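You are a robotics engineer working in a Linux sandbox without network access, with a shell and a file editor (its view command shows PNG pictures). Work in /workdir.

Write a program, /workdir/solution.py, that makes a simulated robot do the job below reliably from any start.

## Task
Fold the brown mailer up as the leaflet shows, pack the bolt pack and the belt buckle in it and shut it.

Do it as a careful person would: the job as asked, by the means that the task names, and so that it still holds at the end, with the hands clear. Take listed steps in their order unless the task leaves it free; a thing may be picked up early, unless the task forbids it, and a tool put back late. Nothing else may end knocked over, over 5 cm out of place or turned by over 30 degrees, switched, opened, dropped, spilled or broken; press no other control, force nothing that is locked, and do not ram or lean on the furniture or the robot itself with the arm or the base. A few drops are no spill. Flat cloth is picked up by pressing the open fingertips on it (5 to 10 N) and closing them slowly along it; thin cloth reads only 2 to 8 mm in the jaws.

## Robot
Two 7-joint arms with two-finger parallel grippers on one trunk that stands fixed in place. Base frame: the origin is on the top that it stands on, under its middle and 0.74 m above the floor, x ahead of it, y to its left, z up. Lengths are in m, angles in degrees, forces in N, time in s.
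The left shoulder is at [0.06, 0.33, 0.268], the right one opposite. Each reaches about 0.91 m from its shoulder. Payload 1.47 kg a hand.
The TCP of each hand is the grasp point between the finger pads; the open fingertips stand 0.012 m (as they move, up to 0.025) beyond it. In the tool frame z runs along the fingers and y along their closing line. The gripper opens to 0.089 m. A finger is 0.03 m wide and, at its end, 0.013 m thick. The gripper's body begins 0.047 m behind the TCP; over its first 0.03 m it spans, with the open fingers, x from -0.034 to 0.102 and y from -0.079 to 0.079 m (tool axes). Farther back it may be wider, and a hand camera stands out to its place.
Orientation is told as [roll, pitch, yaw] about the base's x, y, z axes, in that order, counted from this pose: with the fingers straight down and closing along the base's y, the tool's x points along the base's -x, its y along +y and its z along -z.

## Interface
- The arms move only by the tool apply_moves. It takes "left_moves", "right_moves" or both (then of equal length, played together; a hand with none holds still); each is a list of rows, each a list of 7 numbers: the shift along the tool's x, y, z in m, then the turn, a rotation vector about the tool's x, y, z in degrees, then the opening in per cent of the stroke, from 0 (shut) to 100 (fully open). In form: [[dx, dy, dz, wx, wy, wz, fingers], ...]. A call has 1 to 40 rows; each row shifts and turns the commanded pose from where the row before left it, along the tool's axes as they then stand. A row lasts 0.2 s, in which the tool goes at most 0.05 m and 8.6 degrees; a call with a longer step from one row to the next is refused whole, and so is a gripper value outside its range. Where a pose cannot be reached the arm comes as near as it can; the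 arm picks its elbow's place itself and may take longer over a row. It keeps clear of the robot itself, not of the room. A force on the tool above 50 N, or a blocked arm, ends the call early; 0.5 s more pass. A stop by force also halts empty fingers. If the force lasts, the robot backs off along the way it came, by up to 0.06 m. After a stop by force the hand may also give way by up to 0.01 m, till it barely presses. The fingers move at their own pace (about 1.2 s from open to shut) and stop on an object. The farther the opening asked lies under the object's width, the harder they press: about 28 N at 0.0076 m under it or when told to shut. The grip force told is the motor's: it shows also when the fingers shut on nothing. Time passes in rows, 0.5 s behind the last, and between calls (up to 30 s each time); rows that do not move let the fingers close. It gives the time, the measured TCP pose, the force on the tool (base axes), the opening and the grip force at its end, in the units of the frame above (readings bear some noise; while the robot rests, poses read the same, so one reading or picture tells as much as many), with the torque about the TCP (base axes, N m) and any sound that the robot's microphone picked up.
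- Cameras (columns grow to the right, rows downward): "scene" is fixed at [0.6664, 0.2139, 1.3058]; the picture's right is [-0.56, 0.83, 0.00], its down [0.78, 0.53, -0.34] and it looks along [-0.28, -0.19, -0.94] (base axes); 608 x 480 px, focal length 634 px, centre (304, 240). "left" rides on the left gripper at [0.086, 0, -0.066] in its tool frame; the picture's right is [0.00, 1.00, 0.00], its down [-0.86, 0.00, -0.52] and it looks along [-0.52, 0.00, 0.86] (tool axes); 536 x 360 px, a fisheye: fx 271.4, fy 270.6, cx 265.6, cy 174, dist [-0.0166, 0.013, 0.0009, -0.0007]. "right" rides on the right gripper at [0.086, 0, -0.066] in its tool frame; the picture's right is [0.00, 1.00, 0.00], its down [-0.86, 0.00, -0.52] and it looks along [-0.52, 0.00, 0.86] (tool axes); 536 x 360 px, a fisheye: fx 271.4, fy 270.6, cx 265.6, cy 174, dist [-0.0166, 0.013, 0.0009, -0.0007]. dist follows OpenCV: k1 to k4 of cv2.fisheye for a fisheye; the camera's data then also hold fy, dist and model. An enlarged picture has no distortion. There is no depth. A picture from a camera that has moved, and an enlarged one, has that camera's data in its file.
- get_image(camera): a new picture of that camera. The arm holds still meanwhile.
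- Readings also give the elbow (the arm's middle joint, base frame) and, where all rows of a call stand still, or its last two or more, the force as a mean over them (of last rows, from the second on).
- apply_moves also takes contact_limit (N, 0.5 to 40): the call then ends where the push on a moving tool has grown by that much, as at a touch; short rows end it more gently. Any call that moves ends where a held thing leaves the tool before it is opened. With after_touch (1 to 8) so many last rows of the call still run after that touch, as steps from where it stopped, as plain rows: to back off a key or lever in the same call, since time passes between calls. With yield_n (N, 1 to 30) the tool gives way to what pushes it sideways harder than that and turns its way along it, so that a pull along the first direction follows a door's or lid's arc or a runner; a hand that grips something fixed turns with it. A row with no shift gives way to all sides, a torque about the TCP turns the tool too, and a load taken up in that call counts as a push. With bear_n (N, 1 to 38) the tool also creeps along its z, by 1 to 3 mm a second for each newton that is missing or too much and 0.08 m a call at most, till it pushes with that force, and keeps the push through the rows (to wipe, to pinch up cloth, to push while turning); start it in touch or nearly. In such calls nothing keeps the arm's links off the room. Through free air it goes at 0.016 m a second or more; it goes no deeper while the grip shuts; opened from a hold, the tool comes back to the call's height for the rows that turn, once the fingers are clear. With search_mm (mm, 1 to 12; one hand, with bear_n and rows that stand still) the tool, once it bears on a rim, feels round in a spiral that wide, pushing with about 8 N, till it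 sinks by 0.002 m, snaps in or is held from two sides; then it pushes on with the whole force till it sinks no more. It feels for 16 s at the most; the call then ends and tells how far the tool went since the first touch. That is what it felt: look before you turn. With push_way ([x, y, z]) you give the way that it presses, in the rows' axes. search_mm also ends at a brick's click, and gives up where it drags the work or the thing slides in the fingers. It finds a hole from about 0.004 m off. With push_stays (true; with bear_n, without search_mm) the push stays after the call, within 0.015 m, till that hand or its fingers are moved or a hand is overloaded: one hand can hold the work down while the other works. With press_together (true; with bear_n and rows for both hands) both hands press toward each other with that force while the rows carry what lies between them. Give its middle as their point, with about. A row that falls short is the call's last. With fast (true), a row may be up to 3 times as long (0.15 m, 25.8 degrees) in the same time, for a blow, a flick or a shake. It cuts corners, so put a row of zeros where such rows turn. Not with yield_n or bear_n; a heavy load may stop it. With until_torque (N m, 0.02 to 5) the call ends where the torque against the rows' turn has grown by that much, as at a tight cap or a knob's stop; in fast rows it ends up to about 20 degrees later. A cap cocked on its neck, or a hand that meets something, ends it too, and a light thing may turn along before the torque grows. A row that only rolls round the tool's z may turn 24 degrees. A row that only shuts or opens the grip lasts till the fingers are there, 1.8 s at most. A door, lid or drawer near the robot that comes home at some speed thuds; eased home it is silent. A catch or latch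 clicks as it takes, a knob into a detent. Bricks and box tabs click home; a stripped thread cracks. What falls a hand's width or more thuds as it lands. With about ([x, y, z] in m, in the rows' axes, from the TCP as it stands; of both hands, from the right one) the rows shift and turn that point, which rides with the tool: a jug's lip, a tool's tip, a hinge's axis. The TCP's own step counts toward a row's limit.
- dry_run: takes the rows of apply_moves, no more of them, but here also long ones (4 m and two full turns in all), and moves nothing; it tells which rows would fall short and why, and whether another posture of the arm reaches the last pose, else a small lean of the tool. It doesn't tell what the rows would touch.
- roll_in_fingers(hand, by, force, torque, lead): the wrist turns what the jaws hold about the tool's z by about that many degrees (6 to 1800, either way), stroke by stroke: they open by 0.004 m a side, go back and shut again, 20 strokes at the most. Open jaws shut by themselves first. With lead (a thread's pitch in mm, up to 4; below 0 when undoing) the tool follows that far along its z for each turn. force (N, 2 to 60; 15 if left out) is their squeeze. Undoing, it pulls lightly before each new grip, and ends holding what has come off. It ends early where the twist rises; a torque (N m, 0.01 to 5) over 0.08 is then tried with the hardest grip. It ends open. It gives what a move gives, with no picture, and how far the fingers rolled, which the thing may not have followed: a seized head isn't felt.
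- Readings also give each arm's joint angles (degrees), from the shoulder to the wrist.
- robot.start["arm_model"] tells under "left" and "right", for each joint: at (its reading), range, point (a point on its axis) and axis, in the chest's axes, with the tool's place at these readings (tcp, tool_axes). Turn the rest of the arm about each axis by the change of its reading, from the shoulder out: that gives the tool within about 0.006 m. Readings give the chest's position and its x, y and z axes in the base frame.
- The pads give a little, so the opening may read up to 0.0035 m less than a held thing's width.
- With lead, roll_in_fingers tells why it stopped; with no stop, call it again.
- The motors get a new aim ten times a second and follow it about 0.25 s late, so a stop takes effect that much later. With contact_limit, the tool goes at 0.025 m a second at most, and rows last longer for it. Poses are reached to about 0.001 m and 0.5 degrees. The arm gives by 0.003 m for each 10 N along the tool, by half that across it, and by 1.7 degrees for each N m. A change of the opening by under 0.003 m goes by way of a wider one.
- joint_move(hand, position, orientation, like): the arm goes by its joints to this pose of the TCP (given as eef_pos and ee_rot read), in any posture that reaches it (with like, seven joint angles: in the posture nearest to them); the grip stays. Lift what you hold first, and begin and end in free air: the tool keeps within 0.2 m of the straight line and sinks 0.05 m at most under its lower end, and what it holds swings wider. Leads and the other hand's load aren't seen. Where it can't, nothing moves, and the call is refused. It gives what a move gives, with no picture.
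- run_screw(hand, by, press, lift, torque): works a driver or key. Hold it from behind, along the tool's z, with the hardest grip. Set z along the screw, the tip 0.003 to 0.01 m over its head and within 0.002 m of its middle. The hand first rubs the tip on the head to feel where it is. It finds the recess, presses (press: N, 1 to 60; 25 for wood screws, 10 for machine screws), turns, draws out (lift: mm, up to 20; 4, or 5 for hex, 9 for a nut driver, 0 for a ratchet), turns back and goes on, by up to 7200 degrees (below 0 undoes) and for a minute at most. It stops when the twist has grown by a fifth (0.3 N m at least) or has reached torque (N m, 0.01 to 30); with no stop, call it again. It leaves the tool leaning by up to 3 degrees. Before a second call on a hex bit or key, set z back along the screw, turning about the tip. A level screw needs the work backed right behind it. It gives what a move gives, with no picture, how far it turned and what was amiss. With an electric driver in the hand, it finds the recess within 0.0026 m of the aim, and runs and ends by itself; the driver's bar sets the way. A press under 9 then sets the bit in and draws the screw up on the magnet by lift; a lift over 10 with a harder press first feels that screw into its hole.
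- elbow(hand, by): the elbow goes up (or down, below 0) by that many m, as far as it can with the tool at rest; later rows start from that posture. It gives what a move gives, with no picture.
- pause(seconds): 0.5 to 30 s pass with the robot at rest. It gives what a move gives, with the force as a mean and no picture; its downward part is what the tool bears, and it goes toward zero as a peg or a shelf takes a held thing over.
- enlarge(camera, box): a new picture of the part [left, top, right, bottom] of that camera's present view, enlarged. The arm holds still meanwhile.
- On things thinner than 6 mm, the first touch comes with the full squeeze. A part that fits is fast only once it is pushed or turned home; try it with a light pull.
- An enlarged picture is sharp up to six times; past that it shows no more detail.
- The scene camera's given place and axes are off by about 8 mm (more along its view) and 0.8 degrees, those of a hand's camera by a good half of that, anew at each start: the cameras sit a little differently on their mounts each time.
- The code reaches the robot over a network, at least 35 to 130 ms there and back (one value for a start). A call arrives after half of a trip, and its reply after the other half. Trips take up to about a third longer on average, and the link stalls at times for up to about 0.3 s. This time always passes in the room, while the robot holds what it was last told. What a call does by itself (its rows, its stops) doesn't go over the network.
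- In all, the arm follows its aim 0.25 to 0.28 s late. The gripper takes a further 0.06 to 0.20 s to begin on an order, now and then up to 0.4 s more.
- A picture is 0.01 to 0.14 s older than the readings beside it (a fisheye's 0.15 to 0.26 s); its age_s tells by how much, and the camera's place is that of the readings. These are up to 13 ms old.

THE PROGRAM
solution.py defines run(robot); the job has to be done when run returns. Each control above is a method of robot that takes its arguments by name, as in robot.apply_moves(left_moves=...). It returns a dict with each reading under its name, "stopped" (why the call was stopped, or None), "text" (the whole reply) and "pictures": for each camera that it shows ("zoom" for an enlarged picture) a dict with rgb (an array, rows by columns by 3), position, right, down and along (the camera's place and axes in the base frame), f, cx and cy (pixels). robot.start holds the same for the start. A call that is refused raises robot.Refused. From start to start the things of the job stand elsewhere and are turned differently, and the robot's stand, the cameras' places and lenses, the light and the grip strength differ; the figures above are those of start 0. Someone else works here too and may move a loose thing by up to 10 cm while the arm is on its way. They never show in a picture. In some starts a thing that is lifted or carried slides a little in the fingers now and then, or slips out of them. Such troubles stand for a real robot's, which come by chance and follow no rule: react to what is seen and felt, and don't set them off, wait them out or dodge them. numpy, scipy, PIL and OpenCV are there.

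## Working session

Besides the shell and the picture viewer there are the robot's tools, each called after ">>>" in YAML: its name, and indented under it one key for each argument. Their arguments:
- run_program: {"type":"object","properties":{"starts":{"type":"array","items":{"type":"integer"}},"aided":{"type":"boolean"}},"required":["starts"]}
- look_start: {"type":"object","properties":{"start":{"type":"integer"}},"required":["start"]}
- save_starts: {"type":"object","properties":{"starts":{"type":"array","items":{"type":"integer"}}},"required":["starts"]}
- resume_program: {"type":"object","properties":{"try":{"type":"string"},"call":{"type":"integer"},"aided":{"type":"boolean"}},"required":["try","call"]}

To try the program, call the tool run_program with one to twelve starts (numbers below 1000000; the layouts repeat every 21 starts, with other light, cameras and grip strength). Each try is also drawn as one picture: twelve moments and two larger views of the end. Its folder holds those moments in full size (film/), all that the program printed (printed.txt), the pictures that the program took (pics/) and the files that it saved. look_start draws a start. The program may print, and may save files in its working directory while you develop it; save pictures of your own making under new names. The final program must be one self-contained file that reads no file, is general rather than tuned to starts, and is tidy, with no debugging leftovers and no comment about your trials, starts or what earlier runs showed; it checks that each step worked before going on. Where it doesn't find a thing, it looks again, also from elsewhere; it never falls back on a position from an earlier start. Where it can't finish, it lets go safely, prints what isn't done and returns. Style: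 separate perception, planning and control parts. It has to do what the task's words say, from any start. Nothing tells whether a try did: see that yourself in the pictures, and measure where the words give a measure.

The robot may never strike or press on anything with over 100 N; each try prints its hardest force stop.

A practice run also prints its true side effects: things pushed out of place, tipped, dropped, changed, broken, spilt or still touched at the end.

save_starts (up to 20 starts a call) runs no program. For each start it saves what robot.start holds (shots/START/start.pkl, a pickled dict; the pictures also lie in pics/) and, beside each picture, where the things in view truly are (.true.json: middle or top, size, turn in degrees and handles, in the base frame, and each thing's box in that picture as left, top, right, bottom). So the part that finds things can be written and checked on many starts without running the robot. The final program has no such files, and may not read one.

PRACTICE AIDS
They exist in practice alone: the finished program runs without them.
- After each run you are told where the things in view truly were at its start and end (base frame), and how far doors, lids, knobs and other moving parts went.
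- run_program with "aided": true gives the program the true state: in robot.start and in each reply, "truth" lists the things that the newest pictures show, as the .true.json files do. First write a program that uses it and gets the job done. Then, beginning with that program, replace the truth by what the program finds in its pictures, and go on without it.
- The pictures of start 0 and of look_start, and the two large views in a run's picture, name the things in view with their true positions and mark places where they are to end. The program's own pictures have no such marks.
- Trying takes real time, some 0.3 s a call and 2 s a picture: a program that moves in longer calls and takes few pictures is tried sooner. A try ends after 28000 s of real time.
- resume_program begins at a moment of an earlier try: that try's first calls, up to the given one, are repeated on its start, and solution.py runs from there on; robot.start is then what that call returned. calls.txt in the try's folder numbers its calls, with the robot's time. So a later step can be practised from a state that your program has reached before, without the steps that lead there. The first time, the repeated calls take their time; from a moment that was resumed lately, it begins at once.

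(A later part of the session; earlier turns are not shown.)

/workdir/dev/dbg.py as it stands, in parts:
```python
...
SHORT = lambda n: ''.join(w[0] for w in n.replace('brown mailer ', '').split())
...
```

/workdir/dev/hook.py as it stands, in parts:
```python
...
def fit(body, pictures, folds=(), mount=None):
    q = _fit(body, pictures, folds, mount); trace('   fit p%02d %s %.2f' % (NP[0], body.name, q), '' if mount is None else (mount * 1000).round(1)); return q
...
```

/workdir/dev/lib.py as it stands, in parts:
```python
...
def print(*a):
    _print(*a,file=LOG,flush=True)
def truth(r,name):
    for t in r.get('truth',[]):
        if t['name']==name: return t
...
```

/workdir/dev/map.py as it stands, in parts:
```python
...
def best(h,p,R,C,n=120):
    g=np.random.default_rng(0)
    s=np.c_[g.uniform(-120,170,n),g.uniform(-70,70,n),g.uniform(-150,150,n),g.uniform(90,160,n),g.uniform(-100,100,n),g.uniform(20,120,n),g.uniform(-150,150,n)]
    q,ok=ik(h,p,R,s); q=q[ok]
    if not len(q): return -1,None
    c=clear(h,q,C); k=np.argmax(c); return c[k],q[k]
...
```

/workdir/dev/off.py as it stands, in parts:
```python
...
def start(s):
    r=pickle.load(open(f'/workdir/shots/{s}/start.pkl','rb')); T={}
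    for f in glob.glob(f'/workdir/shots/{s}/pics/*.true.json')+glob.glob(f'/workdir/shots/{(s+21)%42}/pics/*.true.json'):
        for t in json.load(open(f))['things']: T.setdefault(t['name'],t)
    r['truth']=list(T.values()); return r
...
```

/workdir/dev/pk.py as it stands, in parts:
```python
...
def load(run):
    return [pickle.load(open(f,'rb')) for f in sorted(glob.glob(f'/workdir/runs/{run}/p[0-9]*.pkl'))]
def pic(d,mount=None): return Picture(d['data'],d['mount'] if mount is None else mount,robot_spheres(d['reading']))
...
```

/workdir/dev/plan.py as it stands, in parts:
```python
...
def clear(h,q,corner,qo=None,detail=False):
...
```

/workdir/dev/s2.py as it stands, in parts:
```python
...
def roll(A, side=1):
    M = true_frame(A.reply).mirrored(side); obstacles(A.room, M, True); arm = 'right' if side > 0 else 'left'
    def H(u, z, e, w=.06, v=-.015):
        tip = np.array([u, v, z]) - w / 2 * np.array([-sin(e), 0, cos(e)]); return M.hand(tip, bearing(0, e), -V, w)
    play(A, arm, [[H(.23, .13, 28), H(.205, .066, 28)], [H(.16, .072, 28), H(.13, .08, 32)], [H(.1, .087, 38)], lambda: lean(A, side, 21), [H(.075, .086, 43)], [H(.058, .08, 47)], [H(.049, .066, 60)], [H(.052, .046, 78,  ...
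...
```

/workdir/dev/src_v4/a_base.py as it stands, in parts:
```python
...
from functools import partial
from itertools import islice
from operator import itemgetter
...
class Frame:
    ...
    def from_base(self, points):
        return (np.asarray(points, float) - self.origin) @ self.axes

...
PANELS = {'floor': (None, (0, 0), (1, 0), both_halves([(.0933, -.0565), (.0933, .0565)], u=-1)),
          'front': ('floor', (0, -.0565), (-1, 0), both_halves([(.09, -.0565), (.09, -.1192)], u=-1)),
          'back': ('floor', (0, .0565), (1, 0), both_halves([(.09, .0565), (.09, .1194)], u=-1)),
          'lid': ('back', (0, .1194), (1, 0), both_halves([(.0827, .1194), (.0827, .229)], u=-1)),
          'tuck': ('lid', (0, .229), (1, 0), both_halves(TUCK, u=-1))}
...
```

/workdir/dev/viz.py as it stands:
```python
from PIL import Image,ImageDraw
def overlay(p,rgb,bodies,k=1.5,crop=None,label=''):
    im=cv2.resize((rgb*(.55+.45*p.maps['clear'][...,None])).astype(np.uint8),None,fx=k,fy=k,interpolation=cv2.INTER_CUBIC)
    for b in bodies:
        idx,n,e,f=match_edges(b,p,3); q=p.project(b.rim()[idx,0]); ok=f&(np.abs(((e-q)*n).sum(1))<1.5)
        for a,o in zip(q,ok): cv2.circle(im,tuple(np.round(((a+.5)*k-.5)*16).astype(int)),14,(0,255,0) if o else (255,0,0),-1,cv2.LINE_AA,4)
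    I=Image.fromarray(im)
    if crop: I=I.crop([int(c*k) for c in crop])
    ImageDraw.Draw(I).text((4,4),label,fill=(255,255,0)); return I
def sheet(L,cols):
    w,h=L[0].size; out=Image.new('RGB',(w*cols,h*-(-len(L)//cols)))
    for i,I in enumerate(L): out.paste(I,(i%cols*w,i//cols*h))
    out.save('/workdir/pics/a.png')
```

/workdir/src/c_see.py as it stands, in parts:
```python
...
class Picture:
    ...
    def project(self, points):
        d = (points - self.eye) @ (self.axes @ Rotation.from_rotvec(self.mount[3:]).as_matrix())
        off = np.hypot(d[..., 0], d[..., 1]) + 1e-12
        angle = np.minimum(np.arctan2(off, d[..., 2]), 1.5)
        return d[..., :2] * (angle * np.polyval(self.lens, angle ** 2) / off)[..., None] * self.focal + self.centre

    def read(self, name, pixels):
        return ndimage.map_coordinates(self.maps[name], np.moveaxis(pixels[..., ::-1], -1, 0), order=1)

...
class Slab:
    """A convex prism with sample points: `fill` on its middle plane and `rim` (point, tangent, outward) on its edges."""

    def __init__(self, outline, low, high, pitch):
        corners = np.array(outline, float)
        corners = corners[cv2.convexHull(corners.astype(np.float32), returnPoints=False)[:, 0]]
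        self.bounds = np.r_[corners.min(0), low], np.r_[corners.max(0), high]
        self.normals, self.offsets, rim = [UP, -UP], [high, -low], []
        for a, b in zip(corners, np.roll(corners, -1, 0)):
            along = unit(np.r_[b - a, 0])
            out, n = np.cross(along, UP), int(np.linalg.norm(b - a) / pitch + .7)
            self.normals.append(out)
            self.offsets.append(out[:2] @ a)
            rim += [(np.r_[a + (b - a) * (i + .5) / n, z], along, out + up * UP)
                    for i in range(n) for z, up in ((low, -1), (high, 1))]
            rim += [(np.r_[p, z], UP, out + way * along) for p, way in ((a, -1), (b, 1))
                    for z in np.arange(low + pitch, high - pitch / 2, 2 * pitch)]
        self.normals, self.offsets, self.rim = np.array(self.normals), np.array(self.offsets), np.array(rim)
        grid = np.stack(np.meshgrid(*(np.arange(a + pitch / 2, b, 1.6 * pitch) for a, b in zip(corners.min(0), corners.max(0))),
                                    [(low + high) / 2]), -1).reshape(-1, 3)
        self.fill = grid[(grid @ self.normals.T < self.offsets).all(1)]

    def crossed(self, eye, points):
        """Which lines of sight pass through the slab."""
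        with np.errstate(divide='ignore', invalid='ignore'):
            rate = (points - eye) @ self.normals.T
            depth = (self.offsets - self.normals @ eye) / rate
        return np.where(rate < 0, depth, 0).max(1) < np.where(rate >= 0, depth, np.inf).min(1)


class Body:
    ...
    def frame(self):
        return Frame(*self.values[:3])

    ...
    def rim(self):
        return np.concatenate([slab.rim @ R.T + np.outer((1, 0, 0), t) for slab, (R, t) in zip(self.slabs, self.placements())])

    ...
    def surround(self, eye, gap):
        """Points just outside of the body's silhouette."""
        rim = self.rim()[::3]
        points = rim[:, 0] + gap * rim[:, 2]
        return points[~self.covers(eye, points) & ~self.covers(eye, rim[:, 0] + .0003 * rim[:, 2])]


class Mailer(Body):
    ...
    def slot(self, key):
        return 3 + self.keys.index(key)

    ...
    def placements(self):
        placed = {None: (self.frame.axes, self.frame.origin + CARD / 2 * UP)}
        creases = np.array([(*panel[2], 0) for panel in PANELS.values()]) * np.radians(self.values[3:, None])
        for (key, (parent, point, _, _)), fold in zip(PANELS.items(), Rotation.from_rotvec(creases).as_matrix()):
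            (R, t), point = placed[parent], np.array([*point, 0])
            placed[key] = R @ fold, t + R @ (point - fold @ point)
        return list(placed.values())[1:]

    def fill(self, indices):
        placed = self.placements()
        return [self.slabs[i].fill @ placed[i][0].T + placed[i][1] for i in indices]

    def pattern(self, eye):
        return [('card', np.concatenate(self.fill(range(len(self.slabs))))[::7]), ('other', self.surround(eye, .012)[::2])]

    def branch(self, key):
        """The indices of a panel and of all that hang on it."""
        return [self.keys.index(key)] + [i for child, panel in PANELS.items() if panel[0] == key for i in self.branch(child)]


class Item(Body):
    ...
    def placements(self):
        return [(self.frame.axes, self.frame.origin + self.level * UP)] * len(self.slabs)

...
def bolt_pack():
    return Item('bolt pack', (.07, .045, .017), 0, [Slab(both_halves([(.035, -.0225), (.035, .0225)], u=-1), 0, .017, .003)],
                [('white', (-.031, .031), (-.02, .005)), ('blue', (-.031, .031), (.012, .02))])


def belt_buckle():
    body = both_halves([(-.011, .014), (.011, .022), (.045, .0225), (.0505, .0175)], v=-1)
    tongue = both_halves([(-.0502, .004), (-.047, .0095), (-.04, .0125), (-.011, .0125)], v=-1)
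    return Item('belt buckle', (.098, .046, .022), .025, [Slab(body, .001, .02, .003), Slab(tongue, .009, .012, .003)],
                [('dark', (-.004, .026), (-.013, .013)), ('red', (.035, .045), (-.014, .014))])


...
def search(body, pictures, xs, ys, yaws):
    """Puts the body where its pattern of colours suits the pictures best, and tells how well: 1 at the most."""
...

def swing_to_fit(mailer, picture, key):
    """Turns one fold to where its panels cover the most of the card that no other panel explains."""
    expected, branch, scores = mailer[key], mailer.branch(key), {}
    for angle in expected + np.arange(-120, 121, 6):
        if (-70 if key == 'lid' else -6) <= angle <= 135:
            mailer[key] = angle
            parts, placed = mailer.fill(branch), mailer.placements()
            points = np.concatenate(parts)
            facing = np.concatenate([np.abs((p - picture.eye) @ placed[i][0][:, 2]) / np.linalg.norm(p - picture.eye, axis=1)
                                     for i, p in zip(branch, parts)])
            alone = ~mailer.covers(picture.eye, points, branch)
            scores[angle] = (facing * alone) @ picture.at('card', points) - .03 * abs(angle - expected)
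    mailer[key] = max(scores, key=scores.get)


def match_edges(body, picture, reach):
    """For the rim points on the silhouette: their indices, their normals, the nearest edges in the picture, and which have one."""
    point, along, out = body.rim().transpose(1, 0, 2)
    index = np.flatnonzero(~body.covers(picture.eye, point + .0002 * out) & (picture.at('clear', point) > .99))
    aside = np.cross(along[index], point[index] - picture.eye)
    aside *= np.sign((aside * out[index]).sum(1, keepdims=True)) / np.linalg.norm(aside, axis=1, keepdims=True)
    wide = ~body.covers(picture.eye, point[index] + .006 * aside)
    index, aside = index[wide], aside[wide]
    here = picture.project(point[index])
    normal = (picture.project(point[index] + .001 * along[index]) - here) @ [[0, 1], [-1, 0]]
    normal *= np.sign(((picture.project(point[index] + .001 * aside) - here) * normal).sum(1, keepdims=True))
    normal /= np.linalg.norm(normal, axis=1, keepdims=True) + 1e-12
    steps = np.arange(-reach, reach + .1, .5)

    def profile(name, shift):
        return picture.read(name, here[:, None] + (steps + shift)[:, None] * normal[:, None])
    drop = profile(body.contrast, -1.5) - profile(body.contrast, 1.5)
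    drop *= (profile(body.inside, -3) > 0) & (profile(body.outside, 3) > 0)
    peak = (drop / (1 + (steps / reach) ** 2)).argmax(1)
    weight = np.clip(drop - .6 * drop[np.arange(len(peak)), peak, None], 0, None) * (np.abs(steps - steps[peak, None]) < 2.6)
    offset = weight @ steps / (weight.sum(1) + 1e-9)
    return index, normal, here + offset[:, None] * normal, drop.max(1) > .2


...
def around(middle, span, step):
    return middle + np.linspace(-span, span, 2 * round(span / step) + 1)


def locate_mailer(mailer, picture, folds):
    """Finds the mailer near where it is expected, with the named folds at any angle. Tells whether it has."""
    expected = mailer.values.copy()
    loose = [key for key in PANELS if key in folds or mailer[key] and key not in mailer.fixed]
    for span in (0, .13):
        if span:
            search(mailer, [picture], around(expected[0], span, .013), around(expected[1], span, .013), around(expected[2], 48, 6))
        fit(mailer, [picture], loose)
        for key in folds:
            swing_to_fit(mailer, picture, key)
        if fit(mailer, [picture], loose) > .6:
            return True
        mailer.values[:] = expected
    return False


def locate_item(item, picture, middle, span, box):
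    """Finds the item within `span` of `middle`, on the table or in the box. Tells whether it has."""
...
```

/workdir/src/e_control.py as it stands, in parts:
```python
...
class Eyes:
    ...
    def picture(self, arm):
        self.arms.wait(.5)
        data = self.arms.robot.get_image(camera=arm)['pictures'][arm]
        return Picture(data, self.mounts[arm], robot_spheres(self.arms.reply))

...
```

```bash
cd /workdir; sed -n '/STEP 15/,$p' runs/054_start29/log.txt | cut -c1-170 | grep -v 'fit p.. mailer' | sed -n '45,62p'; python - <<'E'
import pickle
r=pickle.load(open('/workdir/shots/0/start.pkl','rb')); m=r['arm_model']['left']; print(m['range'])
E
for s in 23 24 25 31 32 34 36 38; do echo == $s; sed -n '/STEP 14/,/STEP 16/p' runs/054_start$s/log.txt | grep -E 'TROUBLE|SEEN p.. b|True|STEP' | grep -v STOP | cut -c1-150; done
```

```text
  t842 l prepare<prepare_past  F[-2  0  0] w0.0583 M0.294,-0.068,-61  
  t842 l prepare prepare_past<hover [ 10   1  53 133  -1  46 -86]
   fit p49 belt buckle 0.61 
  t845 l carry<pack  F[0 0 0] w0.0560 M0.294,-0.068,-61  
   STOP stopped in row 7 (left hand): the force on the tool changed by as much as was asked; the commanded pose now lies on the row's line, as far along as the tool got
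  t847 l reach<carry  F[ 0 -1  0] w0.0560 pack[0.315, -0.086, 0.011]y-153t0 M0.294,-0.068,-61  True
TROUBLE Trouble('the left hand has met something in its way')
  t849 l withdraw<recover  F[-1  0  0] w0.0680 pack[0.315, -0.086, 0.012]y-153t0 M0.294,-0.068,-61  
  t851 l withdraw<recover  F[0 0 0] w0.0680 M0.294,-0.068,-61  
  t856 r prepare pictures<find_mailer [-84 -42  72 117  53 111 144]
 SEEN p50 [  0.2949  -0.0672 -61.7195] err [ 0.9  0.8 -0.7] fw=90/89 bw=85/85 l=-32/-33 tf=60/? rfe=90/90 rbe=90/? row=90/? rwt=90/92 riw=90/87 lfe=90/90 lbe=90/90 low=90
STEP 15 packing the belt buckle t857 
  t863 l prepare park<find_item [-36 -19  28 127  10  70 -12]
  t867 r prepare pictures<find_item [-66  33 128 132 -28  72  24]
   fit p51 belt buckle 0.77 
 SEEN p51 belt buckle [  0.2788  -0.0431 209.7647] 0.003 err [-2.2 -3.1 -0.2] 
  t871 r prepare park<prepare_past [-97  40 121 124 -34  81  37]
  t879 l prepare<prepare_past  F[-1  0  0] w0.0562 M0.294,-0.068,-61  
[[-175.0, 175.0], [-116.0, 118.0], [-175.0, 175.0], [-3.0, 181.0], [-175.0, 175.0], [-95.0, 178.0], [-175.0, 175.0]]
== 23
STEP 14 packing the bolt pack t637 
 SEEN p36 bolt pack [ 0.2482 -0.3819 75.2038] 0.0 err [1.2 0.1 0.2] 
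 SEEN p39 bolt pack [  0.2898  -0.2996 134.781 ] 0.0 err [ 0.8 -0.6 -0.2] 
  t712 l carry<pack  F[0 1 2] w0.0449 pack[0.305, -0.098, 0.022]y-151t0 M0.290,-0.071,-60  True
 SEEN p42 bolt pack [  0.3106  -0.0936 207.62  ] 0.003 err [ 0.6 -1.6 -2.4] 
STEP 15 packing the belt buckle t730 
 SEEN p43 belt buckle [ 0.2013  0.2816 80.128 ] 0.0 err [1.3 0.6 0.1] 
 SEEN p46 belt buckle [ 0.2151  0.1688 21.0339] 0.0 err [ 2.1 -0.2  0. ] 
  t822 r carry<pack  F[-1  1  1] w0.0458 pack[0.31, -0.091, 0.012]y-150t0 buckle[0.276, -0.044, 0.023]y-149t0 M0.292,-0.071,-59  True
 SEEN p49 belt buckle [  0.2841  -0.0443 210.2611] 0.003 err [ 0.1 -2.3  0.3] 
STEP 16 folding the second wing t838 
== 24
STEP 14 packing the bolt pack t684 
 SEEN p35 bolt pack [  0.2425  -0.4397 222.6225] 0.0 err [-1.5  0.3  0.6] 
TROUBLE Trouble('the right arm did not get through: stopped in row 8 (right hand): the held thing left the tool; the commanded pose is now the measure
STEP 14 packing the bolt pack t710 
 SEEN p38 bolt pack [  0.2391  -0.4384 223.1327] 0.0 err [-1.9  0.6  0.1] 
  t739 r carry<pack  F[ 1 -1 -1] w0.0449 pack[0.275, -0.095, 0.022]y-150t0 M0.262,-0.072,-60  True
 SEEN p41 bolt pack [  0.2818  -0.0892 210.6614] 0.003 err [-1.2  1.8  0.7] 
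STEP 15 packing the belt buckle t758 
 SEEN p42 belt buckle [ 0.1146  0.2322 22.1465] 0.0 err [0.6 2.2 0.1] 
  t798 r shove<pack  F[ 0 -1  4] w0.0000 buckle[0.138, 0.228, 0.011]y43t0 M0.262,-0.072,-60  True
 SEEN p44 belt buckle [ 0.1392  0.2305 42.8253] 0.0 err [ 1.2  2.5 -0.2] 
  t849 l reach<shove  F[0 0 1] w0.0000 M0.262,-0.072,-60  True
TROUBLE Trouble('the left hand has met something in its way')
STEP 15 packing the belt buckle t856 
 SEEN p46 belt buckle [ 0.1469  0.2325 49.8019] 0.0 err [0.9 2.5 0.8] 
  t923 l reach<shove  F[1 0 0] w0.0000 M0.262,-0.072,-60  True
TROUBLE Trouble('the left hand has met something in its way')
STEP 15 packing the belt buckle t930 
 SEEN p48 belt buckle [ 0.1536  0.2352 57.1683] 0.0 err [-0.4  3.2  1.2] 
 SEEN p50 belt buckle [  0.208    0.2628 108.8179] 0.0 err [-1.   2.8  0.8] 
 SEEN p53 belt buckle [  0.2514   0.2003 108.9809] 0.0 err [-1.6  2.3  1. ] 
  t1078 r carry<pack  F[ 0 -1 -1] w0.0459 pack[0.283, -0.09, 0.012]y-150t0 buckle[0.247, -0.044, 0.024]y-151t0 M0.262,-0.072,-60  True
 SEEN p56 belt buckle [  0.2537  -0.0403 210.0993] 0.003 err [-1.3 -1.3  0.1] 
STEP 16 folding the second wing t1094 
== 25
STEP 14 packing the bolt pack t658 
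 SEEN p36 bolt pack [  0.1509  -0.4319 104.8023] 0.0 err [ 0.9  0.1 -0.2] 
 SEEN p39 bolt pack [  0.2887  -0.3011 104.7   ] 0.0 err [-0.3 -1.1 -0.3] 
  t737 l carry<pack  F[0 0 0] w0.0449 pack[0.304, -0.097, 0.023]y-151t0 M0.290,-0.070,-60  True
 SEEN p42 bolt pack [  0.3115  -0.0934 207.715 ] 0.003 err [ 0.5 -1.4 -2.3] 
STEP 15 packing the belt buckle t755 
 SEEN p43 belt buckle [  0.2886   0.3325 314.76  ] 0.0 err [ 1.6 -2.5 -0.2] 
  t798 r carry<pack  F[-1  0  1] w0.0462 pack[0.311, -0.091, 0.012]y-150t0 buckle[0.276, -0.043, 0.023]y-150t0 M0.291,-0.070,-60  True
 SEEN p46 belt buckle [  0.2833  -0.044  210.4497] 0.003 err [-0.7 -3.   0.4] 
STEP 16 folding the second wing t815 
== 31
STEP 14 packing the bolt pack t631 
 SEEN p34 bolt pack [ 0.1941 -0.3627 16.153 ] 0.0 err [0.1 0.3 0.2] 
 SEEN p37 bolt pack [  0.2905  -0.2991 316.2478] 0.0 err [-0.5 -0.1  0.2] 
  t720 l carry<pack  F[ 0  0 -1] w0.0448 pack[0.307, -0.095, 0.021]y-151t0 M0.292,-0.071,-60  True
 SEEN p40 bolt pack [  0.3127  -0.0886 209.4713] 0.003 err [-1.3  1.4  0.5] 
STEP 15 packing the belt buckle t739 
 SEEN p41 belt buckle [  0.2231   0.3338 191.6541] 0.0 err [-1.9 -0.2 -0.3] 
 SEEN p44 belt buckle [  0.2893   0.2004 131.5719] 0.0 err [-0.7  2.4  0.6] 
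  t835 r carry<pack  F[-1  0  1] w0.0462 pack[0.314, -0.09, 0.012]y-152t0 buckle[0.28, -0.043, 0.023]y-150t0 M0.294,-0.072,-61  True
 SEEN p47 belt buckle [  0.286   -0.0392 208.9093] 0.003 err [-0.  -0.2 -0.1] 
STEP 16 folding the second wing t850 
== 32
STEP 14 packing the bolt pack t610 
 SEEN p34 bolt pack [  0.1384  -0.2437 128.2099] 0.0 err [-0.6 -0.7 -0.8] 
  t634 l reach<shove  F[ 0 -1  1] w0.0001 M0.289,-0.071,-60  True
TROUBLE Trouble('the left hand has met something in its way')
STEP 14 packing the bolt pack t641 
 SEEN p36 bolt pack [  0.1476  -0.2455 127.2332] 0.0 err [-0.4 -0.5 -0.8] 
 SEEN p38 bolt pack [  0.2257  -0.2717 142.9798] 0.0 err [-0.3  0.3 -0. ] 
  t715 l carry<pack  F[0 0 1] w0.0445 pack[0.304, -0.097, 0.022]y-150t0 M0.289,-0.072,-60  True
 SEEN p41 bolt pack [  0.3121  -0.0876 210.1857] 0.003 err [0.1 1.4 0.2] 
STEP 15 packing the belt buckle t732 
 SEEN p42 belt buckle [  0.1812   0.3756 325.0098] 0.0 err [2.2 0.6 0. ] 
 SEEN p45 belt buckle [  0.2919   0.1976 325.0981] 0.0 err [0.9 0.6 0.1] 
  t839 r carry<pack  F[-1  0 -1] w0.0460 buckle[0.271, -0.046, 0.023]y-150t0 M0.289,-0.072,-60  True
 SEEN p48 belt buckle [  0.2775  -0.0446 209.0067] 0.003 err [-2.5 -2.6 -1. ] 
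STEP 16 folding the second wing t855 
== 34
STEP 14 packing the bolt pack t639 
 SEEN p34 bolt pack [  0.2607  -0.2641 313.5887] 0.0 err [0.7 0.9 1.6] 
  t680 r carry<pack  F[-1  0 -1] w0.0448 pack[0.304, -0.056, 0.019]y-150t1 M0.293,-0.033,-61  True
 SEEN p37 bolt pack [  0.3157  -0.0517 209.6383] 0.003 err [ 1.7  1.3 -0.4] 
STEP 15 packing the belt buckle t694 
 SEEN p38 belt buckle [  0.306    0.3335 110.4491] 0.0 err [0.  0.5 0.4] 
TROUBLE Trouble('the left arm did not get through: stopped in row 40 (left hand): the held thing left the tool; the commanded pose is now the measured
STEP 15 packing the belt buckle t728 
 SEEN p41 belt buckle [  0.229    0.1803 274.3011] 0.0 err [ 1.  -1.7 -0.7] 
  t764 r carry<pack  F[0 0 0] w0.0460 buckle[0.278, -0.004, 0.024]y-151t0 M0.292,-0.033,-61  True
 SEEN p44 belt buckle [  0.2861  -0.0028 208.1407] 0.003 err [-0.9 -1.8  0.1] 
STEP 16 folding the second wing t781 
== 36
STEP 14 packing the bolt pack t605 
 SEEN p34 bolt pack [ 0.213  -0.3697 87.5715] 0.0 err [ 0.  -0.7 -0.4] 
 SEEN p37 bolt pack [ 0.2899 -0.3002 87.2989] 0.0 err [-0.1 -0.2 -0.7] 
  t688 l carry<pack  F[0 0 0] w0.0448 pack[0.304, -0.098, 0.023]y-150t0 M0.290,-0.072,-60  True
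 SEEN p40 bolt pack [  0.3097  -0.0927 209.3003] 0.003 err [-2.3 -0.7  0.3] 
STEP 15 packing the belt buckle t704 
 SEEN p41 belt buckle [  0.2617   0.3215 240.5153] 0.0 err [-1.3 -2.5 -0.5] 
TROUBLE Trouble('the right arm did not get through: it fell short')
  t736 r recover<run  F[ 1  0 -1] w0.0458 buckle[0.242, 0.258, 0.011]y-128t0 M0.291,-0.072,-59  True
STEP 15 packing the belt buckle t745 
 SEEN p44 belt buckle [  0.2417   0.2569 231.8768] 0.0 err [-0.3 -1.1 -0.1] 
  t777 r carry<pack  F[0 1 0] w0.0460 buckle[0.274, -0.046, 0.022]y-150t1 M0.291,-0.072,-59  True
 SEEN p47 belt buckle [  0.2829  -0.0448 210.1706] 0.003 err [-1.1 -2.8 -0.8] 
STEP 16 folding the second wing t792 
== 38
STEP 14 packing the bolt pack t658 
 SEEN p35 bolt pack [  0.2904  -0.2595 351.0179] 0.0 err [-0.6 -0.5  0. ] 
  t694 l carry<pack  F[0 0 0] w0.0447 pack[0.304, -0.056, 0.023]y-150t0 M0.290,-0.030,-60  True
 SEEN p38 bolt pack [  0.315   -0.0475 210.1234] 0.003 err [1.  1.5 0.1] 
STEP 15 packing the belt buckle t712 
 SEEN p39 belt buckle [  0.1911   0.3718 315.8692] 0.0 err [ 1.1 -2.2 -0.1] 
 SEEN p42 belt buckle [  0.2914   0.2378 315.2704] 0.0 err [-0.6 -2.2  0.3] 
  t822 r carry<pack  F[-2  0  0] w0.0462 buckle[0.275, -0.005, 0.023]y-150t0 M0.291,-0.030,-59  True
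 SEEN p45 belt buckle [  0.282   -0.001  208.8158] 0.003 err [ 0.  -3.  -0.2] 
STEP 16 folding the second wing t838 
```

```bash
cd /workdir; cat > dev/t62.py <<'E'
exec(open('/workdir/dev/pk.py').read())
L=[]
for run,n,k in (('054_start29',48,1),('054_start29',49,1),('054_start29',47,1)):
    d=load(run)[n-1]; p=pic(d); M=Mailer(); M.values[:]=d['mailer']; it=[bolt_pack(),belt_buckle()][k]; it.values[:],it.level=d['items'][k]
    ok=locate_item(it,p,it.frame.origin,.03,M.frame); print(ok,it.values,truth(d,it.name), M.frame.from_base(it.rim()[:,0]).min(0), M.frame.from_base(it.rim()[:,0]).max(0))
    c=p.project(it.frame.origin)
    L.append(overlay(p,d['data']['rgb'],[it],2.5,crop=(c[0]-90,c[1]-80,c[0]+90,c[1]+80),label=f'{run} {n}'))
sheet(L,3)
E
export OMP_NUM_THREADS=1 OPENBLAS_NUM_THREADS=1; python dev/t62.py
```

```text
True [  0.2786  -0.0434 209.7212] {'name': 'belt buckle', 'centre': [0.281, -0.04, 0.014], 'size': [0.098, 0.046, 0.022], 'yaw': -150.0, 'tilt': 0, 'foot_top_z': [0.003, 0.025]} [-0.0503 -0.0538  0.004 ] [-0.0049  0.0473  0.023 ]
True [  0.2837  -0.0399 210.4281] {'name': 'belt buckle', 'centre': [0.281, -0.04, 0.014], 'size': [0.098, 0.046, 0.022], 'yaw': -150.0, 'tilt': 0, 'foot_top_z': [0.003, 0.025]} [-0.0508 -0.0478  0.004 ] [-0.0051  0.0535  0.023 ]
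True [  0.2789  -0.0399 206.2697] {'name': 'belt buckle', 'centre': [0.281, -0.04, 0.014], 'size': [0.098, 0.046, 0.022], 'yaw': -150.0, 'tilt': 0, 'foot_top_z': [0.003, 0.025]} [-0.0576 -0.0468  0.004 ] [-0.0107  0.0551  0.023 ]
```

View /workdir/pics/a.png

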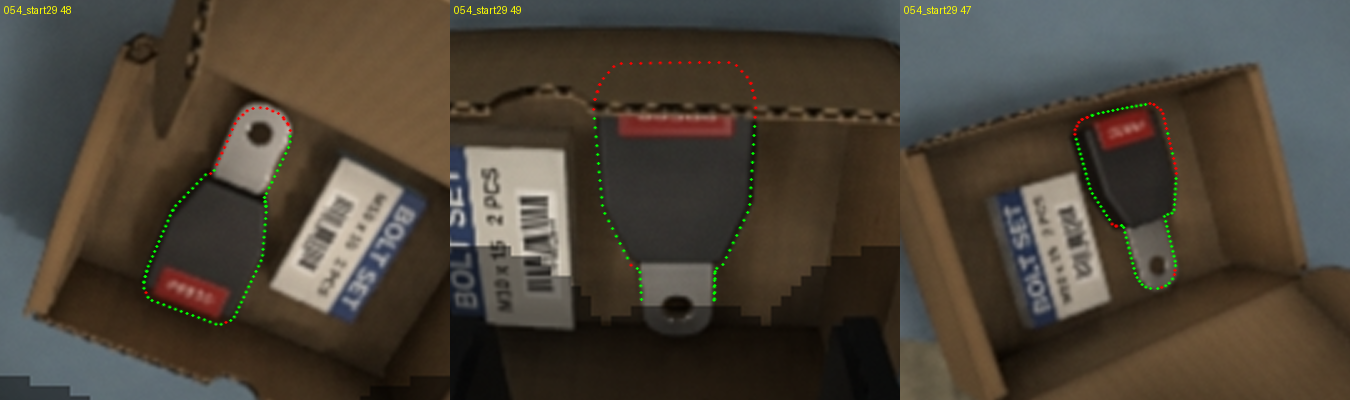

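```bash
cd /workdir; for s in 23 24 25 31 32 34 36 38; do echo == $s; sed -n '/STEP 17/,$p' runs/054_start$s/log.txt | grep -E 'SEEN' | head -1 | sed -E 's/(rfe|rbe|row|lfe|lbe|low|liw|riw)=[^ ]* //g' | cut -c1-190; done;  sed -n '/STEP 5/,/STEP 7/p' runs/054_start24/log.txt | cut -c1-190 | grep -v fit; echo; sed -n '/STEP 2/,/STEP 3/p' runs/054_start29/log.txt | grep -B8 -A6 TROUBLE | grep -v fit | cut -c1-190; grep -B8 -A3 'not got the front' runs/054_start29/log.txt | head -30 | cut -c1-190
```

```text
== 23
 SEEN p52 [  0.2891  -0.067  -60.0943] err [ 0.1 -1.   0.9] fw=90/87 bw=89/86 l=89/93 tf=92/86 rwt=90/90 rlw=90/103 lwt=90/92 llw=90/103 
== 24
 SEEN p59 [  0.2591  -0.0681 -63.1485] err [ 0.1  1.9 -0.1] fw=90/87 bw=89/87 l=90/92 tf=75/87 rwt=90/83 rlw=90/103 lwt=90/91 llw=90/103 
== 25
 SEEN p49 [  0.2932  -0.0656 -62.4423] err [-0.8 -0.6  0.6] fw=90/87 bw=89/86 l=89/91 tf=92/87 rwt=90/90 rlw=90/103 lwt=90/92 llw=90/103 
== 31
 SEEN p50 [  0.2933  -0.0647 -63.4437] err [-0.7  1.3  0.6] fw=90/87 bw=89/86 l=89/91 tf=92/87 rwt=90/92 rlw=90/103 lwt=90/92 llw=90/103 
== 32
 SEEN p51 [  0.2834  -0.0715 -60.9774] err [-1.6 -0.5  0. ] fw=90/87 bw=89/86 l=89/91 tf=92/87 rwt=90/90 rlw=90/103 lwt=90/92 llw=90/103 
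== 34
 SEEN p47 [  0.298   -0.0242 -64.023 ] err [ 2.   1.8 -0. ] fw=90/86 bw=89/87 l=90/93 tf=75/86 rwt=90/91 rlw=90/103 lwt=90/92 llw=90/103 
== 36
 SEEN p50 [  0.2877  -0.0702 -60.8238] err [-0.3 -0.2  0.2] fw=90/87 bw=89/86 l=89/92 tf=92/87 rwt=90/92 rlw=90/103 lwt=90/92 llw=90/103 
== 38
 SEEN p48 [  0.2882  -0.0293 -62.415 ] err [-0.8 -0.3 -0.4] fw=90/88 bw=89/86 l=89/92 tf=92/87 rwt=90/91 rlw=90/103 lwt=90/92 llw=90/103 
STEP 5 setting the back wall upright t324 
  t328 r prepare<tilt_lid  F[0 0 0] w0.0400 M0.264,-0.065,-61  
  t328 r prepare tilt_lid<f [ 122  -68 -115  107   22   81  -61]
  t332 r pinch<tilt_lid approach F[0 1 1] w0.0400 M0.264,-0.065,-61  
  t333 r pinch<tilt_lid  F[0 0 0] w0.0031 M0.264,-0.065,-61  
  t339 r tilt_lid<f fold F[-3  1  5] w0.0029 M0.264,-0.064,-61 bw=91 l=27 
  t342 r tilt_lid<f ease F[-1  0  2] w0.0032 M0.263,-0.065,-61 bw=89 
  t344 r tilt_lid<f leave F[0 0 0] w0.0400 M0.264,-0.064,-61 bw=85 
  t348 r prepare pictures<find_mailer [ 66 -86 -66 154 -28  72 -61]
 SEEN p23 [  0.2635  -0.0627 -60.6897] err [-0.5  1.3  0.3] fw=90/90 bw=82/82 l=-1/-0 rfe=88/91 rbe=89/88 lbe=0/-12 
STEP 6 locking the first side wall t349 
  t356 r prepare<roll_wall  F[0 1 0] w0.0000 M0.264,-0.064,-61 bw=81 
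  t356 r prepare roll_wall<f [-30  15  13 128  30  76 118]
  t360 r roll_wall<f approach F[ 0 -1 -1] w0.0000 M0.264,-0.064,-61 row=4 rwt=2 
  t365 r roll_wall<f lift F[ 3 -2  5] w0.0278 M0.263,-0.064,-61 rbe=91 rfe=93 riw=11 row=90 rwt=47 
  t367 r roll_wall<f crease F[-2 -6 19] w0.0189 M0.263,-0.064,-60 rbe=94 rfe=91 riw=22 rwt=75 
  t374 r roll_wall<f ease F[ 0 -1  2] w0.0275 M0.264,-0.064,-61 bw=83 rbe=89 riw=10 rwt=65 
  t377 r roll_wall<f roll F[0 1 0] w0.0344 M0.264,-0.065,-61 riw=63 rwt=90 
  t380 r roll_wall<f squeeze F[ 3 -3 -8] w0.0097 M0.264,-0.065,-60 tilt2 riw=110 rwt=70 
  t382 r roll_wall<f draw F[-4 -6 15] w0.0097 M0.264,-0.063,-60  
  t385 r roll_wall<f release F[0 0 0] w0.0298 M0.263,-0.065,-61 riw=105 rwt=74 
    heard: click, click
  t388 r roll_wall<f  F[-8 -4 28] w0.0000 M0.264,-0.065,-61 riw=95 rwt=86 
  t389 r roll_wall<f  F[0 0 0] w0.0000 M0.263,-0.065,-61  
  t394 r prepare pictures<find_mailer [ 16 -37  14 140  20  74 103]
 SEEN p24 [  0.2629  -0.064  -60.4476] err [-0.1  1.   0.6] fw=90/90 bw=85/84 l=-3/-0 rfe=90/90 rbe=90/? row=90/? rwt=90/85 riw=90/94 lbe=0/-12 
STEP 7 laying the lid back t395 

  t79 r prepare pictures<find_mailer [112 -64 -82 118 -19  83 -90]
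 SEEN p12 [ 0.2557 -0.025  60.2025] err [-0.3 -0.   0.2] fw=48/0 
  t85 r prepare<reach_front_wall  F[0 0 0] w0.0296  
  t85 r prepare reach_front_wall<raise_front_wall [ 49  18 -30 108  40  89 -54]
  t89 r pinch<raise_front_wall approach F[ 0 -1  0] w0.0296  
  t90 r pinch<raise_front_wall  F[0 0 2] w0.0000  
TROUBLE Trouble('the right hand has not got the front wall')
  t91 r withdraw<recover  F[1 1 1] w0.0348  
  t94 r withdraw<recover  F[ 0  0 -1] w0.0348  
STEP 2 folding the front wall t94 
  t96 r prepare pictures<find_mailer [  39   -4  -29  127   34   87 -135]
  t79 r prepare pictures<find_mailer [112 -64 -82 118 -19  83 -90]
   fit p12 mailer 0.18 
   fit p12 mailer 0.66 
 SEEN p12 [ 0.2557 -0.025  60.2025] err [-0.3 -0.   0.2] fw=48/0 
  t85 r prepare<reach_front_wall  F[0 0 0] w0.0296  
  t85 r prepare reach_front_wall<raise_front_wall [ 49  18 -30 108  40  89 -54]
  t89 r pinch<raise_front_wall approach F[ 0 -1  0] w0.0296  
  t90 r pinch<raise_front_wall  F[0 0 2] w0.0000  
TROUBLE Trouble('the right hand has not got the front wall')
  t91 r withdraw<recover  F[1 1 1] w0.0348  
  t94 r withdraw<recover  F[ 0  0 -1] w0.0348  
STEP 2 folding the front wall t94 
```

```bash
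cd /workdir; for s in 23 24 25 29 31 32 34 36 37 38; do echo == $s $(grep -E 'roll_wall<f (draw|release| F)|heard' runs/054_start$s/log.txt | sed -E 's/ *t[0-9]+ r roll_wall<f//; s/ w0\.[0-9]+ M[^ ]*//; s/heard: //; s/ +/ /g' | tr '\n' '|'); done | cut -c1-420
```

```text
== 23 draw F[-8 -2 16] riw=106 rwt=74 | release F[1 0 0] riw=101 rwt=78 | click, click| F[-9 -3 29] riw=87 rwt=94 | F[0 0 0] | draw F[-6 -1 14] liw=106 lwt=74 | release F[0 0 1] tilt1 liw=100 lwt=79 | click, click| F[ -8 -10 34] liw=85 lwt=95 | F[1 0 0] tilt1 |
== 24 draw F[-4 -6 15] | release F[0 0 0] riw=105 rwt=74 | click, click| F[-8 -4 28] riw=95 rwt=86 | F[0 0 0] | draw F[ 0 -4 15] tilt1 liw=108 lwt=73 | release F[0 0 0] tilt1 liw=101 lwt=78 | click, click| F[-6 -3 24] tilt1 liw=87 lwt=93 | F[ 0 0 -1] tilt1 |
== 25 draw F[-6 -3 17] | release F[0 1 1] riw=100 rwt=79 | click, click| F[-8 -2 23] riw=88 rwt=93 | F[0 0 0] | click, click| draw F[-3 -5 17] liw=100 lwt=80 | release F[0 0 0] | F[-9 -6 27] liw=86 lwt=94 | F[0 0 0] |
== 29 draw F[-8 -4 19] | release F[-1 1 0] riw=100 rwt=79 | click, click| F[-9 -7 33] riw=86 rwt=95 | F[ 0 0 -1] | draw F[-4 -5 20] lwt=72 | release F[0 0 0] tilt1 liw=101 lwt=78 | click, click| F[-8 -6 26] liw=86 lwt=94 | F[-1 -1 0] tilt1 |
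== 31 draw F[-7 -4 22] fw=89 riw=104 rwt=76 | release F[0 0 0] riw=99 rwt=80 | click, click| F[-5 -1 24] riw=86 rwt=94 | F[ 0 1 -1] | draw F[-3 -4 14] liw=108 | release F[0 0 0] tilt1 liw=100 lwt=79 | click, click| F[-9 -5 28] liw=86 lwt=94 | F[0 1 0] tilt1 |
== 32 draw F[-6 -3 16] riw=108 rwt=72 | release F[0 0 0] riw=100 rwt=79 | click, click| F[-9 -1 24] riw=88 rwt=93 | F[0 0 1] | draw F[-3 -6 21] liw=108 lwt=72 | release F[0 1 0] tilt1 liw=101 lwt=79 | click, click| F[-8 -6 26] tilt1 liw=86 lwt=94 | F[1 0 0] tilt1 |
== 34 draw F[-2 -4 15] riw=107 rwt=73 | release F[0 0 0] riw=100 rwt=79 | click, click| F[-6 -5 33] riw=86 rwt=94 | F[-1 0 0] | click, click| draw F[-1 -5 14] liw=100 lwt=80 | release F[0 0 0] tilt1 | F[-8 -6 25] tilt1 liw=86 lwt=94 | F[0 0 0] | thud|
== 36 click, click| draw F[-7 -2 17] riw=100 rwt=80 | release F[0 0 1] tilt1 | F[-6 -5 28] riw=86 rwt=95 | F[-1 0 0] | draw F[-2 -5 14] liw=108 lwt=72 | release F[0 0 0] tilt1 liw=101 lwt=78 | click, click| F[-8 -5 25] liw=86 lwt=94 | F[0 0 0] tilt1 |
== 37 click, click| draw F[-3 -4 14] riw=99 rwt=81 | release F[ 1 0 -1] | F[-8 0 24] riw=88 rwt=92 | F[0 0 0] | draw F[-1 -4 12] liw=105 lwt=75 | release F[0 0 0] tilt1 liw=100 lwt=79 | click, click| F[-8 -2 26] tilt1 liw=87 lwt=94 | F[0 0 1] tilt1 |
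== 38 draw F[ 0 -1 11] riw=104 rwt=76 | release F[1 0 0] riw=99 rwt=80 | click, click| F[-6 0 25] riw=87 rwt=94 | F[ 1 -1 0] | click, click| draw F[-4 -5 16] liw=100 lwt=81 | release F[ 0 -1 0] liw=98 | F[-8 -4 26] tilt1 liw=86 lwt=94 | F[0 0 1] |
```

```bash
cd /workdir; cat > dev/t63.py <<'E'
exec(open('/workdir/dev/pk.py').read())
for run in sorted(glob.glob('/workdir/runs/04[3-8]_*')+glob.glob('/workdir/runs/054_*')):
    run=run.split('/')[-1]; D=load(run); last={}; out=[]
    for i,d in enumerate(D):
        for n in ('bolt pack','belt buckle','brown mailer'):
            t=truth(d,n)
            if t:
                c=np.array(t['centre'][:2])
                if n in last and np.linalg.norm(c-last[n][0])>.012 and (n!='brown mailer' and d['reading']['t']<590 or n=='brown mailer' and (i<12)): out.append(f"{n} p{last[n][1]+1}->p{i+1} t{d['reading']['t']:.0f} {last[n][0]}->{c}")
                last[n]=c,i
    print(run,len(D),out)
E
export OMP_NUM_THREADS=1 OPENBLAS_NUM_THREADS=1; python dev/t63.py | cut -c1-260; grep -l 'no longer where' runs/*/log.txt runs/*/printed.txt; grep -h -B6 -A2 'fit p12 mailer 0.18' runs/054_start29/log.txt | cut -c1-160 | head -20
```

```text
043_start3 0 []
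044_start0 44 []
044_start1 23 []
044_start12 24 []
044_start14 22 []
044_start3 24 []
044_start9 60 []
045_start3 4 []
046_start0 4 []
047_start3 8 ['brown mailer p2->p3 t396 [ 0.268 -0.064]->[ 0.74  -0.228]']
048_start0 43 ['bolt pack p26->p27 t476 [ 0.282 -0.283]->[ 0.257 -0.344]']
048_start1 24 []
048_start12 33 []
048_start14 44 []
048_start17 42 []
048_start3 46 []
048_start5 47 ['brown mailer p11->p12 t84 [ 0.247 -0.052]->[ 0.282 -0.045]']
048_start9 49 []
054_start23 52 []
054_start24 65 ['brown mailer p11->p12 t92 [ 0.167 -0.101]->[ 0.223 -0.088]']
054_start25 49 []
054_start27 29 ['brown mailer p11->p12 t88 [ 0.163 -0.116]->[ 0.205 -0.108]']
054_start28 14 []
054_start29 58 ['brown mailer p11->p12 t80 [ 0.197 -0.045]->[ 0.256 -0.025]']
054_start31 50 ['brown mailer p11->p12 t81 [ 0.235 -0.067]->[ 0.258 -0.056]']
054_start32 51 []
054_start34 53 []
054_start36 50 []
054_start37 50 []
054_start38 48 []
runs/044_start0/log.txt
runs/044_start9/log.txt
runs/048_start14/log.txt
runs/048_start9/log.txt
runs/044_start0/printed.txt
runs/044_start9/printed.txt
runs/048_start14/printed.txt
runs/048_start9/printed.txt
  t70 r drag<reach_front_wall approach F[ 0 -1  0] w0.0888  
   STOP stopped in row 4 (right hand): the force on the tool changed by as much as was asked; the commanded pose now lies on the row's line, as far along as the
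  t71 r drag<reach_front_wall  F[0 0 1] w0.0888  True
  t75 r drag<reach_front_wall  F[-1 -1  6] w0.0890  
  t77 r drag<reach_front_wall  F[0 0 0] w0.0888  
  t79 r prepare pictures<find_mailer [112 -64 -82 118 -19  83 -90]
   fit p12 mailer 0.18 
   fit p12 mailer 0.66 
 SEEN p12 [ 0.2557 -0.025  60.2025] err [-0.3 -0.   0.2] fw=48/0 
```

```bash
cd /workdir; cp -r src dev/src_v5; python - <<'E'
import re
p='src/c_see.py'; s=open(p).read()
s=s.replace('''"""A convex prism with sample points: `fill` on its middle plane and `rim` (point, tangent, outward) on its edges."""''',
'''"""A convex prism with sample points: `fill` and `outline` on its middle plane, `rim` (point, tangent, outward) on its edges."""''')
s=s.replace('''        self.fill = grid[(grid @ self.normals.T < self.offsets).all(1)]
''','''        self.fill = grid[(grid @ self.normals.T < self.offsets).all(1)]
        ring = np.c_[corners, np.full(len(corners), (low + high) / 2)]
        self.outline = np.linspace(ring, np.roll(ring, -1, 0), 5, endpoint=False, axis=1).reshape(-1, 3)
''')
a=s.index('def swing_to_fit'); b=s.index('def match_edges')
s=s[:a]+'''def overlap(mailer, picture):
    """How many pixels of card the mailer's silhouette covers, less those that are something else."""
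    outlines = [slab.outline @ R.T + t for slab, (R, t) in zip(mailer.slabs, mailer.placements())]
    pixels = np.round(picture.project(np.concatenate(outlines))).astype(np.int32)
    covered = np.zeros(picture.maps['card'].shape, np.uint8)
    for polygon in np.split(pixels, np.cumsum([len(outline) for outline in outlines[:-1]])):
        cv2.fillPoly(covered, [polygon], 1)
    return picture.maps['card'][covered > 0].sum()


def swing_to_fit(mailer, picture, folds):
    """Turns the folds to where the silhouette suits the picture best. A fold stays as expected unless the gain is clear."""
    slots = [mailer.slot(key) for key in folds]
    expected = mailer.values[slots]
    sizes = np.array([sum(len(mailer.slabs[i].fill) for i in mailer.branch(key)) for key in folds])
    choices = [[angle for angle in around(mailer[key], 144, 9) if (-75 if key == 'lid' else -9) < angle < 140] or [0] for key in folds]

    def merit(angles):
        mailer.values[slots] = angles
        return overlap(mailer, picture) - sizes @ np.interp(np.abs(angles - expected), (0, 18, 140), (0, 3, 5))
    mailer.values[slots] = max(product(*choices), key=merit)


'''+s[b:]
s=s.replace('''        for key in folds:
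            swing_to_fit(mailer, picture, key)
''','''        swing_to_fit(mailer, picture, folds)
''')
s=s.replace('''    def fill(self, indices):
        placed = self.placements()
        return [self.slabs[i].fill @ placed[i][0].T + placed[i][1] for i in indices]

    def pattern(self, eye):
        return [('card', np.concatenate(self.fill(range(len(self.slabs))))[::7]), ('other', self.surround(eye, .012)[::2])]
''','''    def pattern(self, eye):
        fill = np.concatenate([slab.fill @ R.T + t for slab, (R, t) in zip(self.slabs, self.placements())])
        return [('card', fill[::7]), ('other', self.surround(eye, .012)[::2])]
''')
open(p,'w').write(s)
p='src/a_base.py'; s=open(p).read(); s=s.replace('import islice','import islice, product'); open(p,'w').write(s)
E
cat > dev/t64.py <<'E'
exec(open('/workdir/dev/pk.py').read())
import time
KEY = lambda k: SHORT({'front': 'front wall', 'back': 'back wall', 'tuck': 'tuck flap'}.get(k, k)) if isinstance(k, str) else ('r' if k[1] > 0 else 'l') + SHORT({'outer': 'outer wall', 'top': 'wall top', 'inner': 'inner wall', 'wing': 'lid wing'}.get(k[0], k[0]))
def folds_of(d,M):
    w=d['who']
    if 'find_mailer' not in w: return None
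    return w
runs=sys.argv[1].split()
for run in runs:
    D=load(run); log=open(f'/workdir/runs/{run}/log.txt').read().splitlines()
    step={}; cur=0
    for l in log:
        if l.startswith('STEP'): cur=int(l.split()[1])
        m=re.search(r'fit p(\d+) mailer',l)
        if m: step.setdefault(int(m[1]),cur)
    out=[]; fixed=set()
    for i,d in enumerate(D):
        if 'find_mailer' not in d['who']: continue
        st=step.get(i+1); 
        if st is None: continue
        M=Mailer(); M.values[:]=d['mailer']; M.fixed={k for k in PANELS if M[k] in (90,85,89) and st>5 and k not in('lid',)}
        chk='check' in d['who']
        folds={2:['front'],3:['back','lid'],4:[('front ear',1),('back ear',1)],5:['back','lid'],7:['lid'],9:[('front ear',-1),('back ear',-1)],11:['tuck'],12:['lid',('wing',-1)],16:['lid',('wing',1)],17:['lid','tuck']}.get(st,[]) if chk else (['front'] if st in(2,3) else [])
        if not folds: continue
        tr={SHORT(t['name']): t['now'] for t in d['truth'] if 'now' in t and 'mailer' in t['name']}
        p=pic(d); v0=M.values.copy()
        for wrong in ((0,1) if len(sys.argv)>2 else (0,)):
            M.values[:]=v0
            if wrong:
                for k in folds: M[k]={'lid':0 if abs(M[k])>20 else -38,'tuck':0 if st==11 else 62}.get(k,0 if M[k]>30 else 72)
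            t0=time.time(); ok=locate_mailer(M,p,folds); 
            e=[round(M[k]-tr[KEY(k)]) if KEY(k) in tr else '?' for k in folds]
            if not ok or any(x!='?' and abs(x)>6 for x in e): out.append(f"p{i+1}s{st}{'W' if wrong else ''}:{ok and e}")
    print(run,' '.join(out),'%.1f'%(time.time()-t0),flush=True)
E
export OMP_NUM_THREADS=1 OPENBLAS_NUM_THREADS=1
python dev/t64.py "054_start23 054_start24 054_start25 054_start27 054_start28 054_start29 048_start0 048_start1" w > /tmp/a.txt 2>&1 &
python dev/t64.py "054_start31 054_start32 054_start34 054_start36 054_start37 054_start38 048_start3 048_start9" w > /tmp/b.txt 2>&1; wait; cat /tmp/a.txt /tmp/b.txt
```

```text
054_start23 p13s2:[14] p13s2W:False 0.1
054_start24 p14s2W:[46] 0.1
054_start25 p13s2W:False p14s2W:False 0.1
054_start27 p20s3:False p20s3W:False p21s3:False p21s3W:False p22s3:False p22s3W:False p23s3:False p23s3W:False p24s3:False p24s3W:False p25s3:False p25s3W:False p26s3:False p26s3W:False p27s3:False p27s3W:False 0.1
054_start28 p11s2W:[17] p12s2W:[8] p13s2W:[8] p14s2W:[8] 0.1
054_start29 p12s2:[45] p13s2:[41] p14s2W:[7] 0.1
048_start0  0.1
048_start1 p11s2W:[11] 0.1
054_start31 p12s2W:False 0.1
054_start32  0.1
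054_start34  0.1
054_start36 p12s2W:[12] 0.1
054_start37 p13s2W:False 0.2
054_start38 p12s2W:[9] p14s2:[-7] 0.1
048_start3 p15s2W:[42] 0.1
048_start9  0.1
```

```bash
cd /workdir; cat > dev/t65.py <<'E'
exec(open('/workdir/dev/pk.py').read())
L=[]
for a in sys.argv[1:]:
    run,n,f=a.split(':'); d=load(run)[int(n)-1]; p=pic(d); M=Mailer(); M.values[:]=d['mailer']; folds=f.split(',')
    print(M.values[:7].round(3)); q0=fit(M,[p],[k for k in PANELS if k in folds or M[k]]); print(' ',q0,M.values[:7].round(3))
    swing_to_fit(M,p,folds); print(' ',M.values[:7].round(3)); q=fit(M,[p],[k for k in PANELS if k in folds or M[k]]); print(' ',q,M.values[:7].round(3),truth(d,'brown mailer')['centre'],truth(d,'brown mailer')['yaw'])
    L.append(overlay(p,d['data']['rgb'],[M],1.,label=f'{a} {q:.2f}'))
sheet(L,3)
E
export OMP_NUM_THREADS=1 OPENBLAS_NUM_THREADS=1; python dev/t65.py 054_start29:12:front 054_start29:13:front 054_start23:13:front 054_start27:20:back,lid 054_start27:21:back,lid 054_start27:27:back,lid
```

```text
[ 0.303 -0.045 50.     0.    -0.23   0.     0.   ]
  0.1848341232227488 [ 0.278 -0.037 52.302  0.    -0.256  0.     0.   ]
  [ 0.278 -0.037 52.302  0.    44.744  0.     0.   ]
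  0.6561085972850679 [ 0.256 -0.025 60.197  0.    44.636  0.     0.   ] [0.256, -0.025, 0.002] 60.0
[ 0.256 -0.025 60.202  0.    47.744  0.     0.   ]
  0.7534883720930232 [ 0.256 -0.025 60.217  0.    49.229  0.     0.   ]
  [ 0.256 -0.025 60.217  0.    40.229  0.     0.   ]
  0.7677725118483413 [ 0.256 -0.025 60.216  0.    41.199  0.     0.   ] [0.256, -0.025, 0.002] 60.0
[ 0.304 -0.045 50.     0.    -0.195  0.     0.   ]
  0.0 [ 0.287 -0.042 54.503  0.    -0.276  0.     0.   ]
  [ 0.287 -0.042 54.503  0.    26.724  0.     0.   ]
  0.7266187050359713 [ 0.275 -0.036 64.901  0.    13.718  0.     0.   ] [0.274, -0.036, 0.002] 65.0
[  0.259  -0.07  -59.573   0.     89.736  33.784  27.124]
  0.0 [  0.258  -0.07  -59.894   0.     91.394  32.006  28.156]
  [  0.258  -0.07  -59.894   0.     91.394  32.006  28.156]
  0.0 [  0.258  -0.07  -59.859   0.     91.247  31.567  28.667] [0.259, -0.07, 0.002] -60.0
[  0.259  -0.07  -59.573   0.     89.736  33.784  27.124]
  0.5833333333333334 [  0.26   -0.071 -59.883   0.     90.227  34.788  31.531]
  [  0.26   -0.071 -59.883   0.     90.227  34.788  31.531]
  0.5877862595419847 [  0.26   -0.071 -59.946   0.     90.673  34.686  32.044] [0.259, -0.07, 0.002] -60.0
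[  0.259  -0.07  -59.573   0.     89.736  33.784  27.124]
  0.5851851851851851 [  0.26   -0.071 -59.867   0.     90.365  34.546  31.519]
  [  0.26   -0.071 -59.867   0.     90.365  34.546  31.519]
  0.5970149253731343 [  0.26   -0.071 -59.919   0.     90.926  34.426  31.956] [0.259, -0.07, 0.002] -60.0
```

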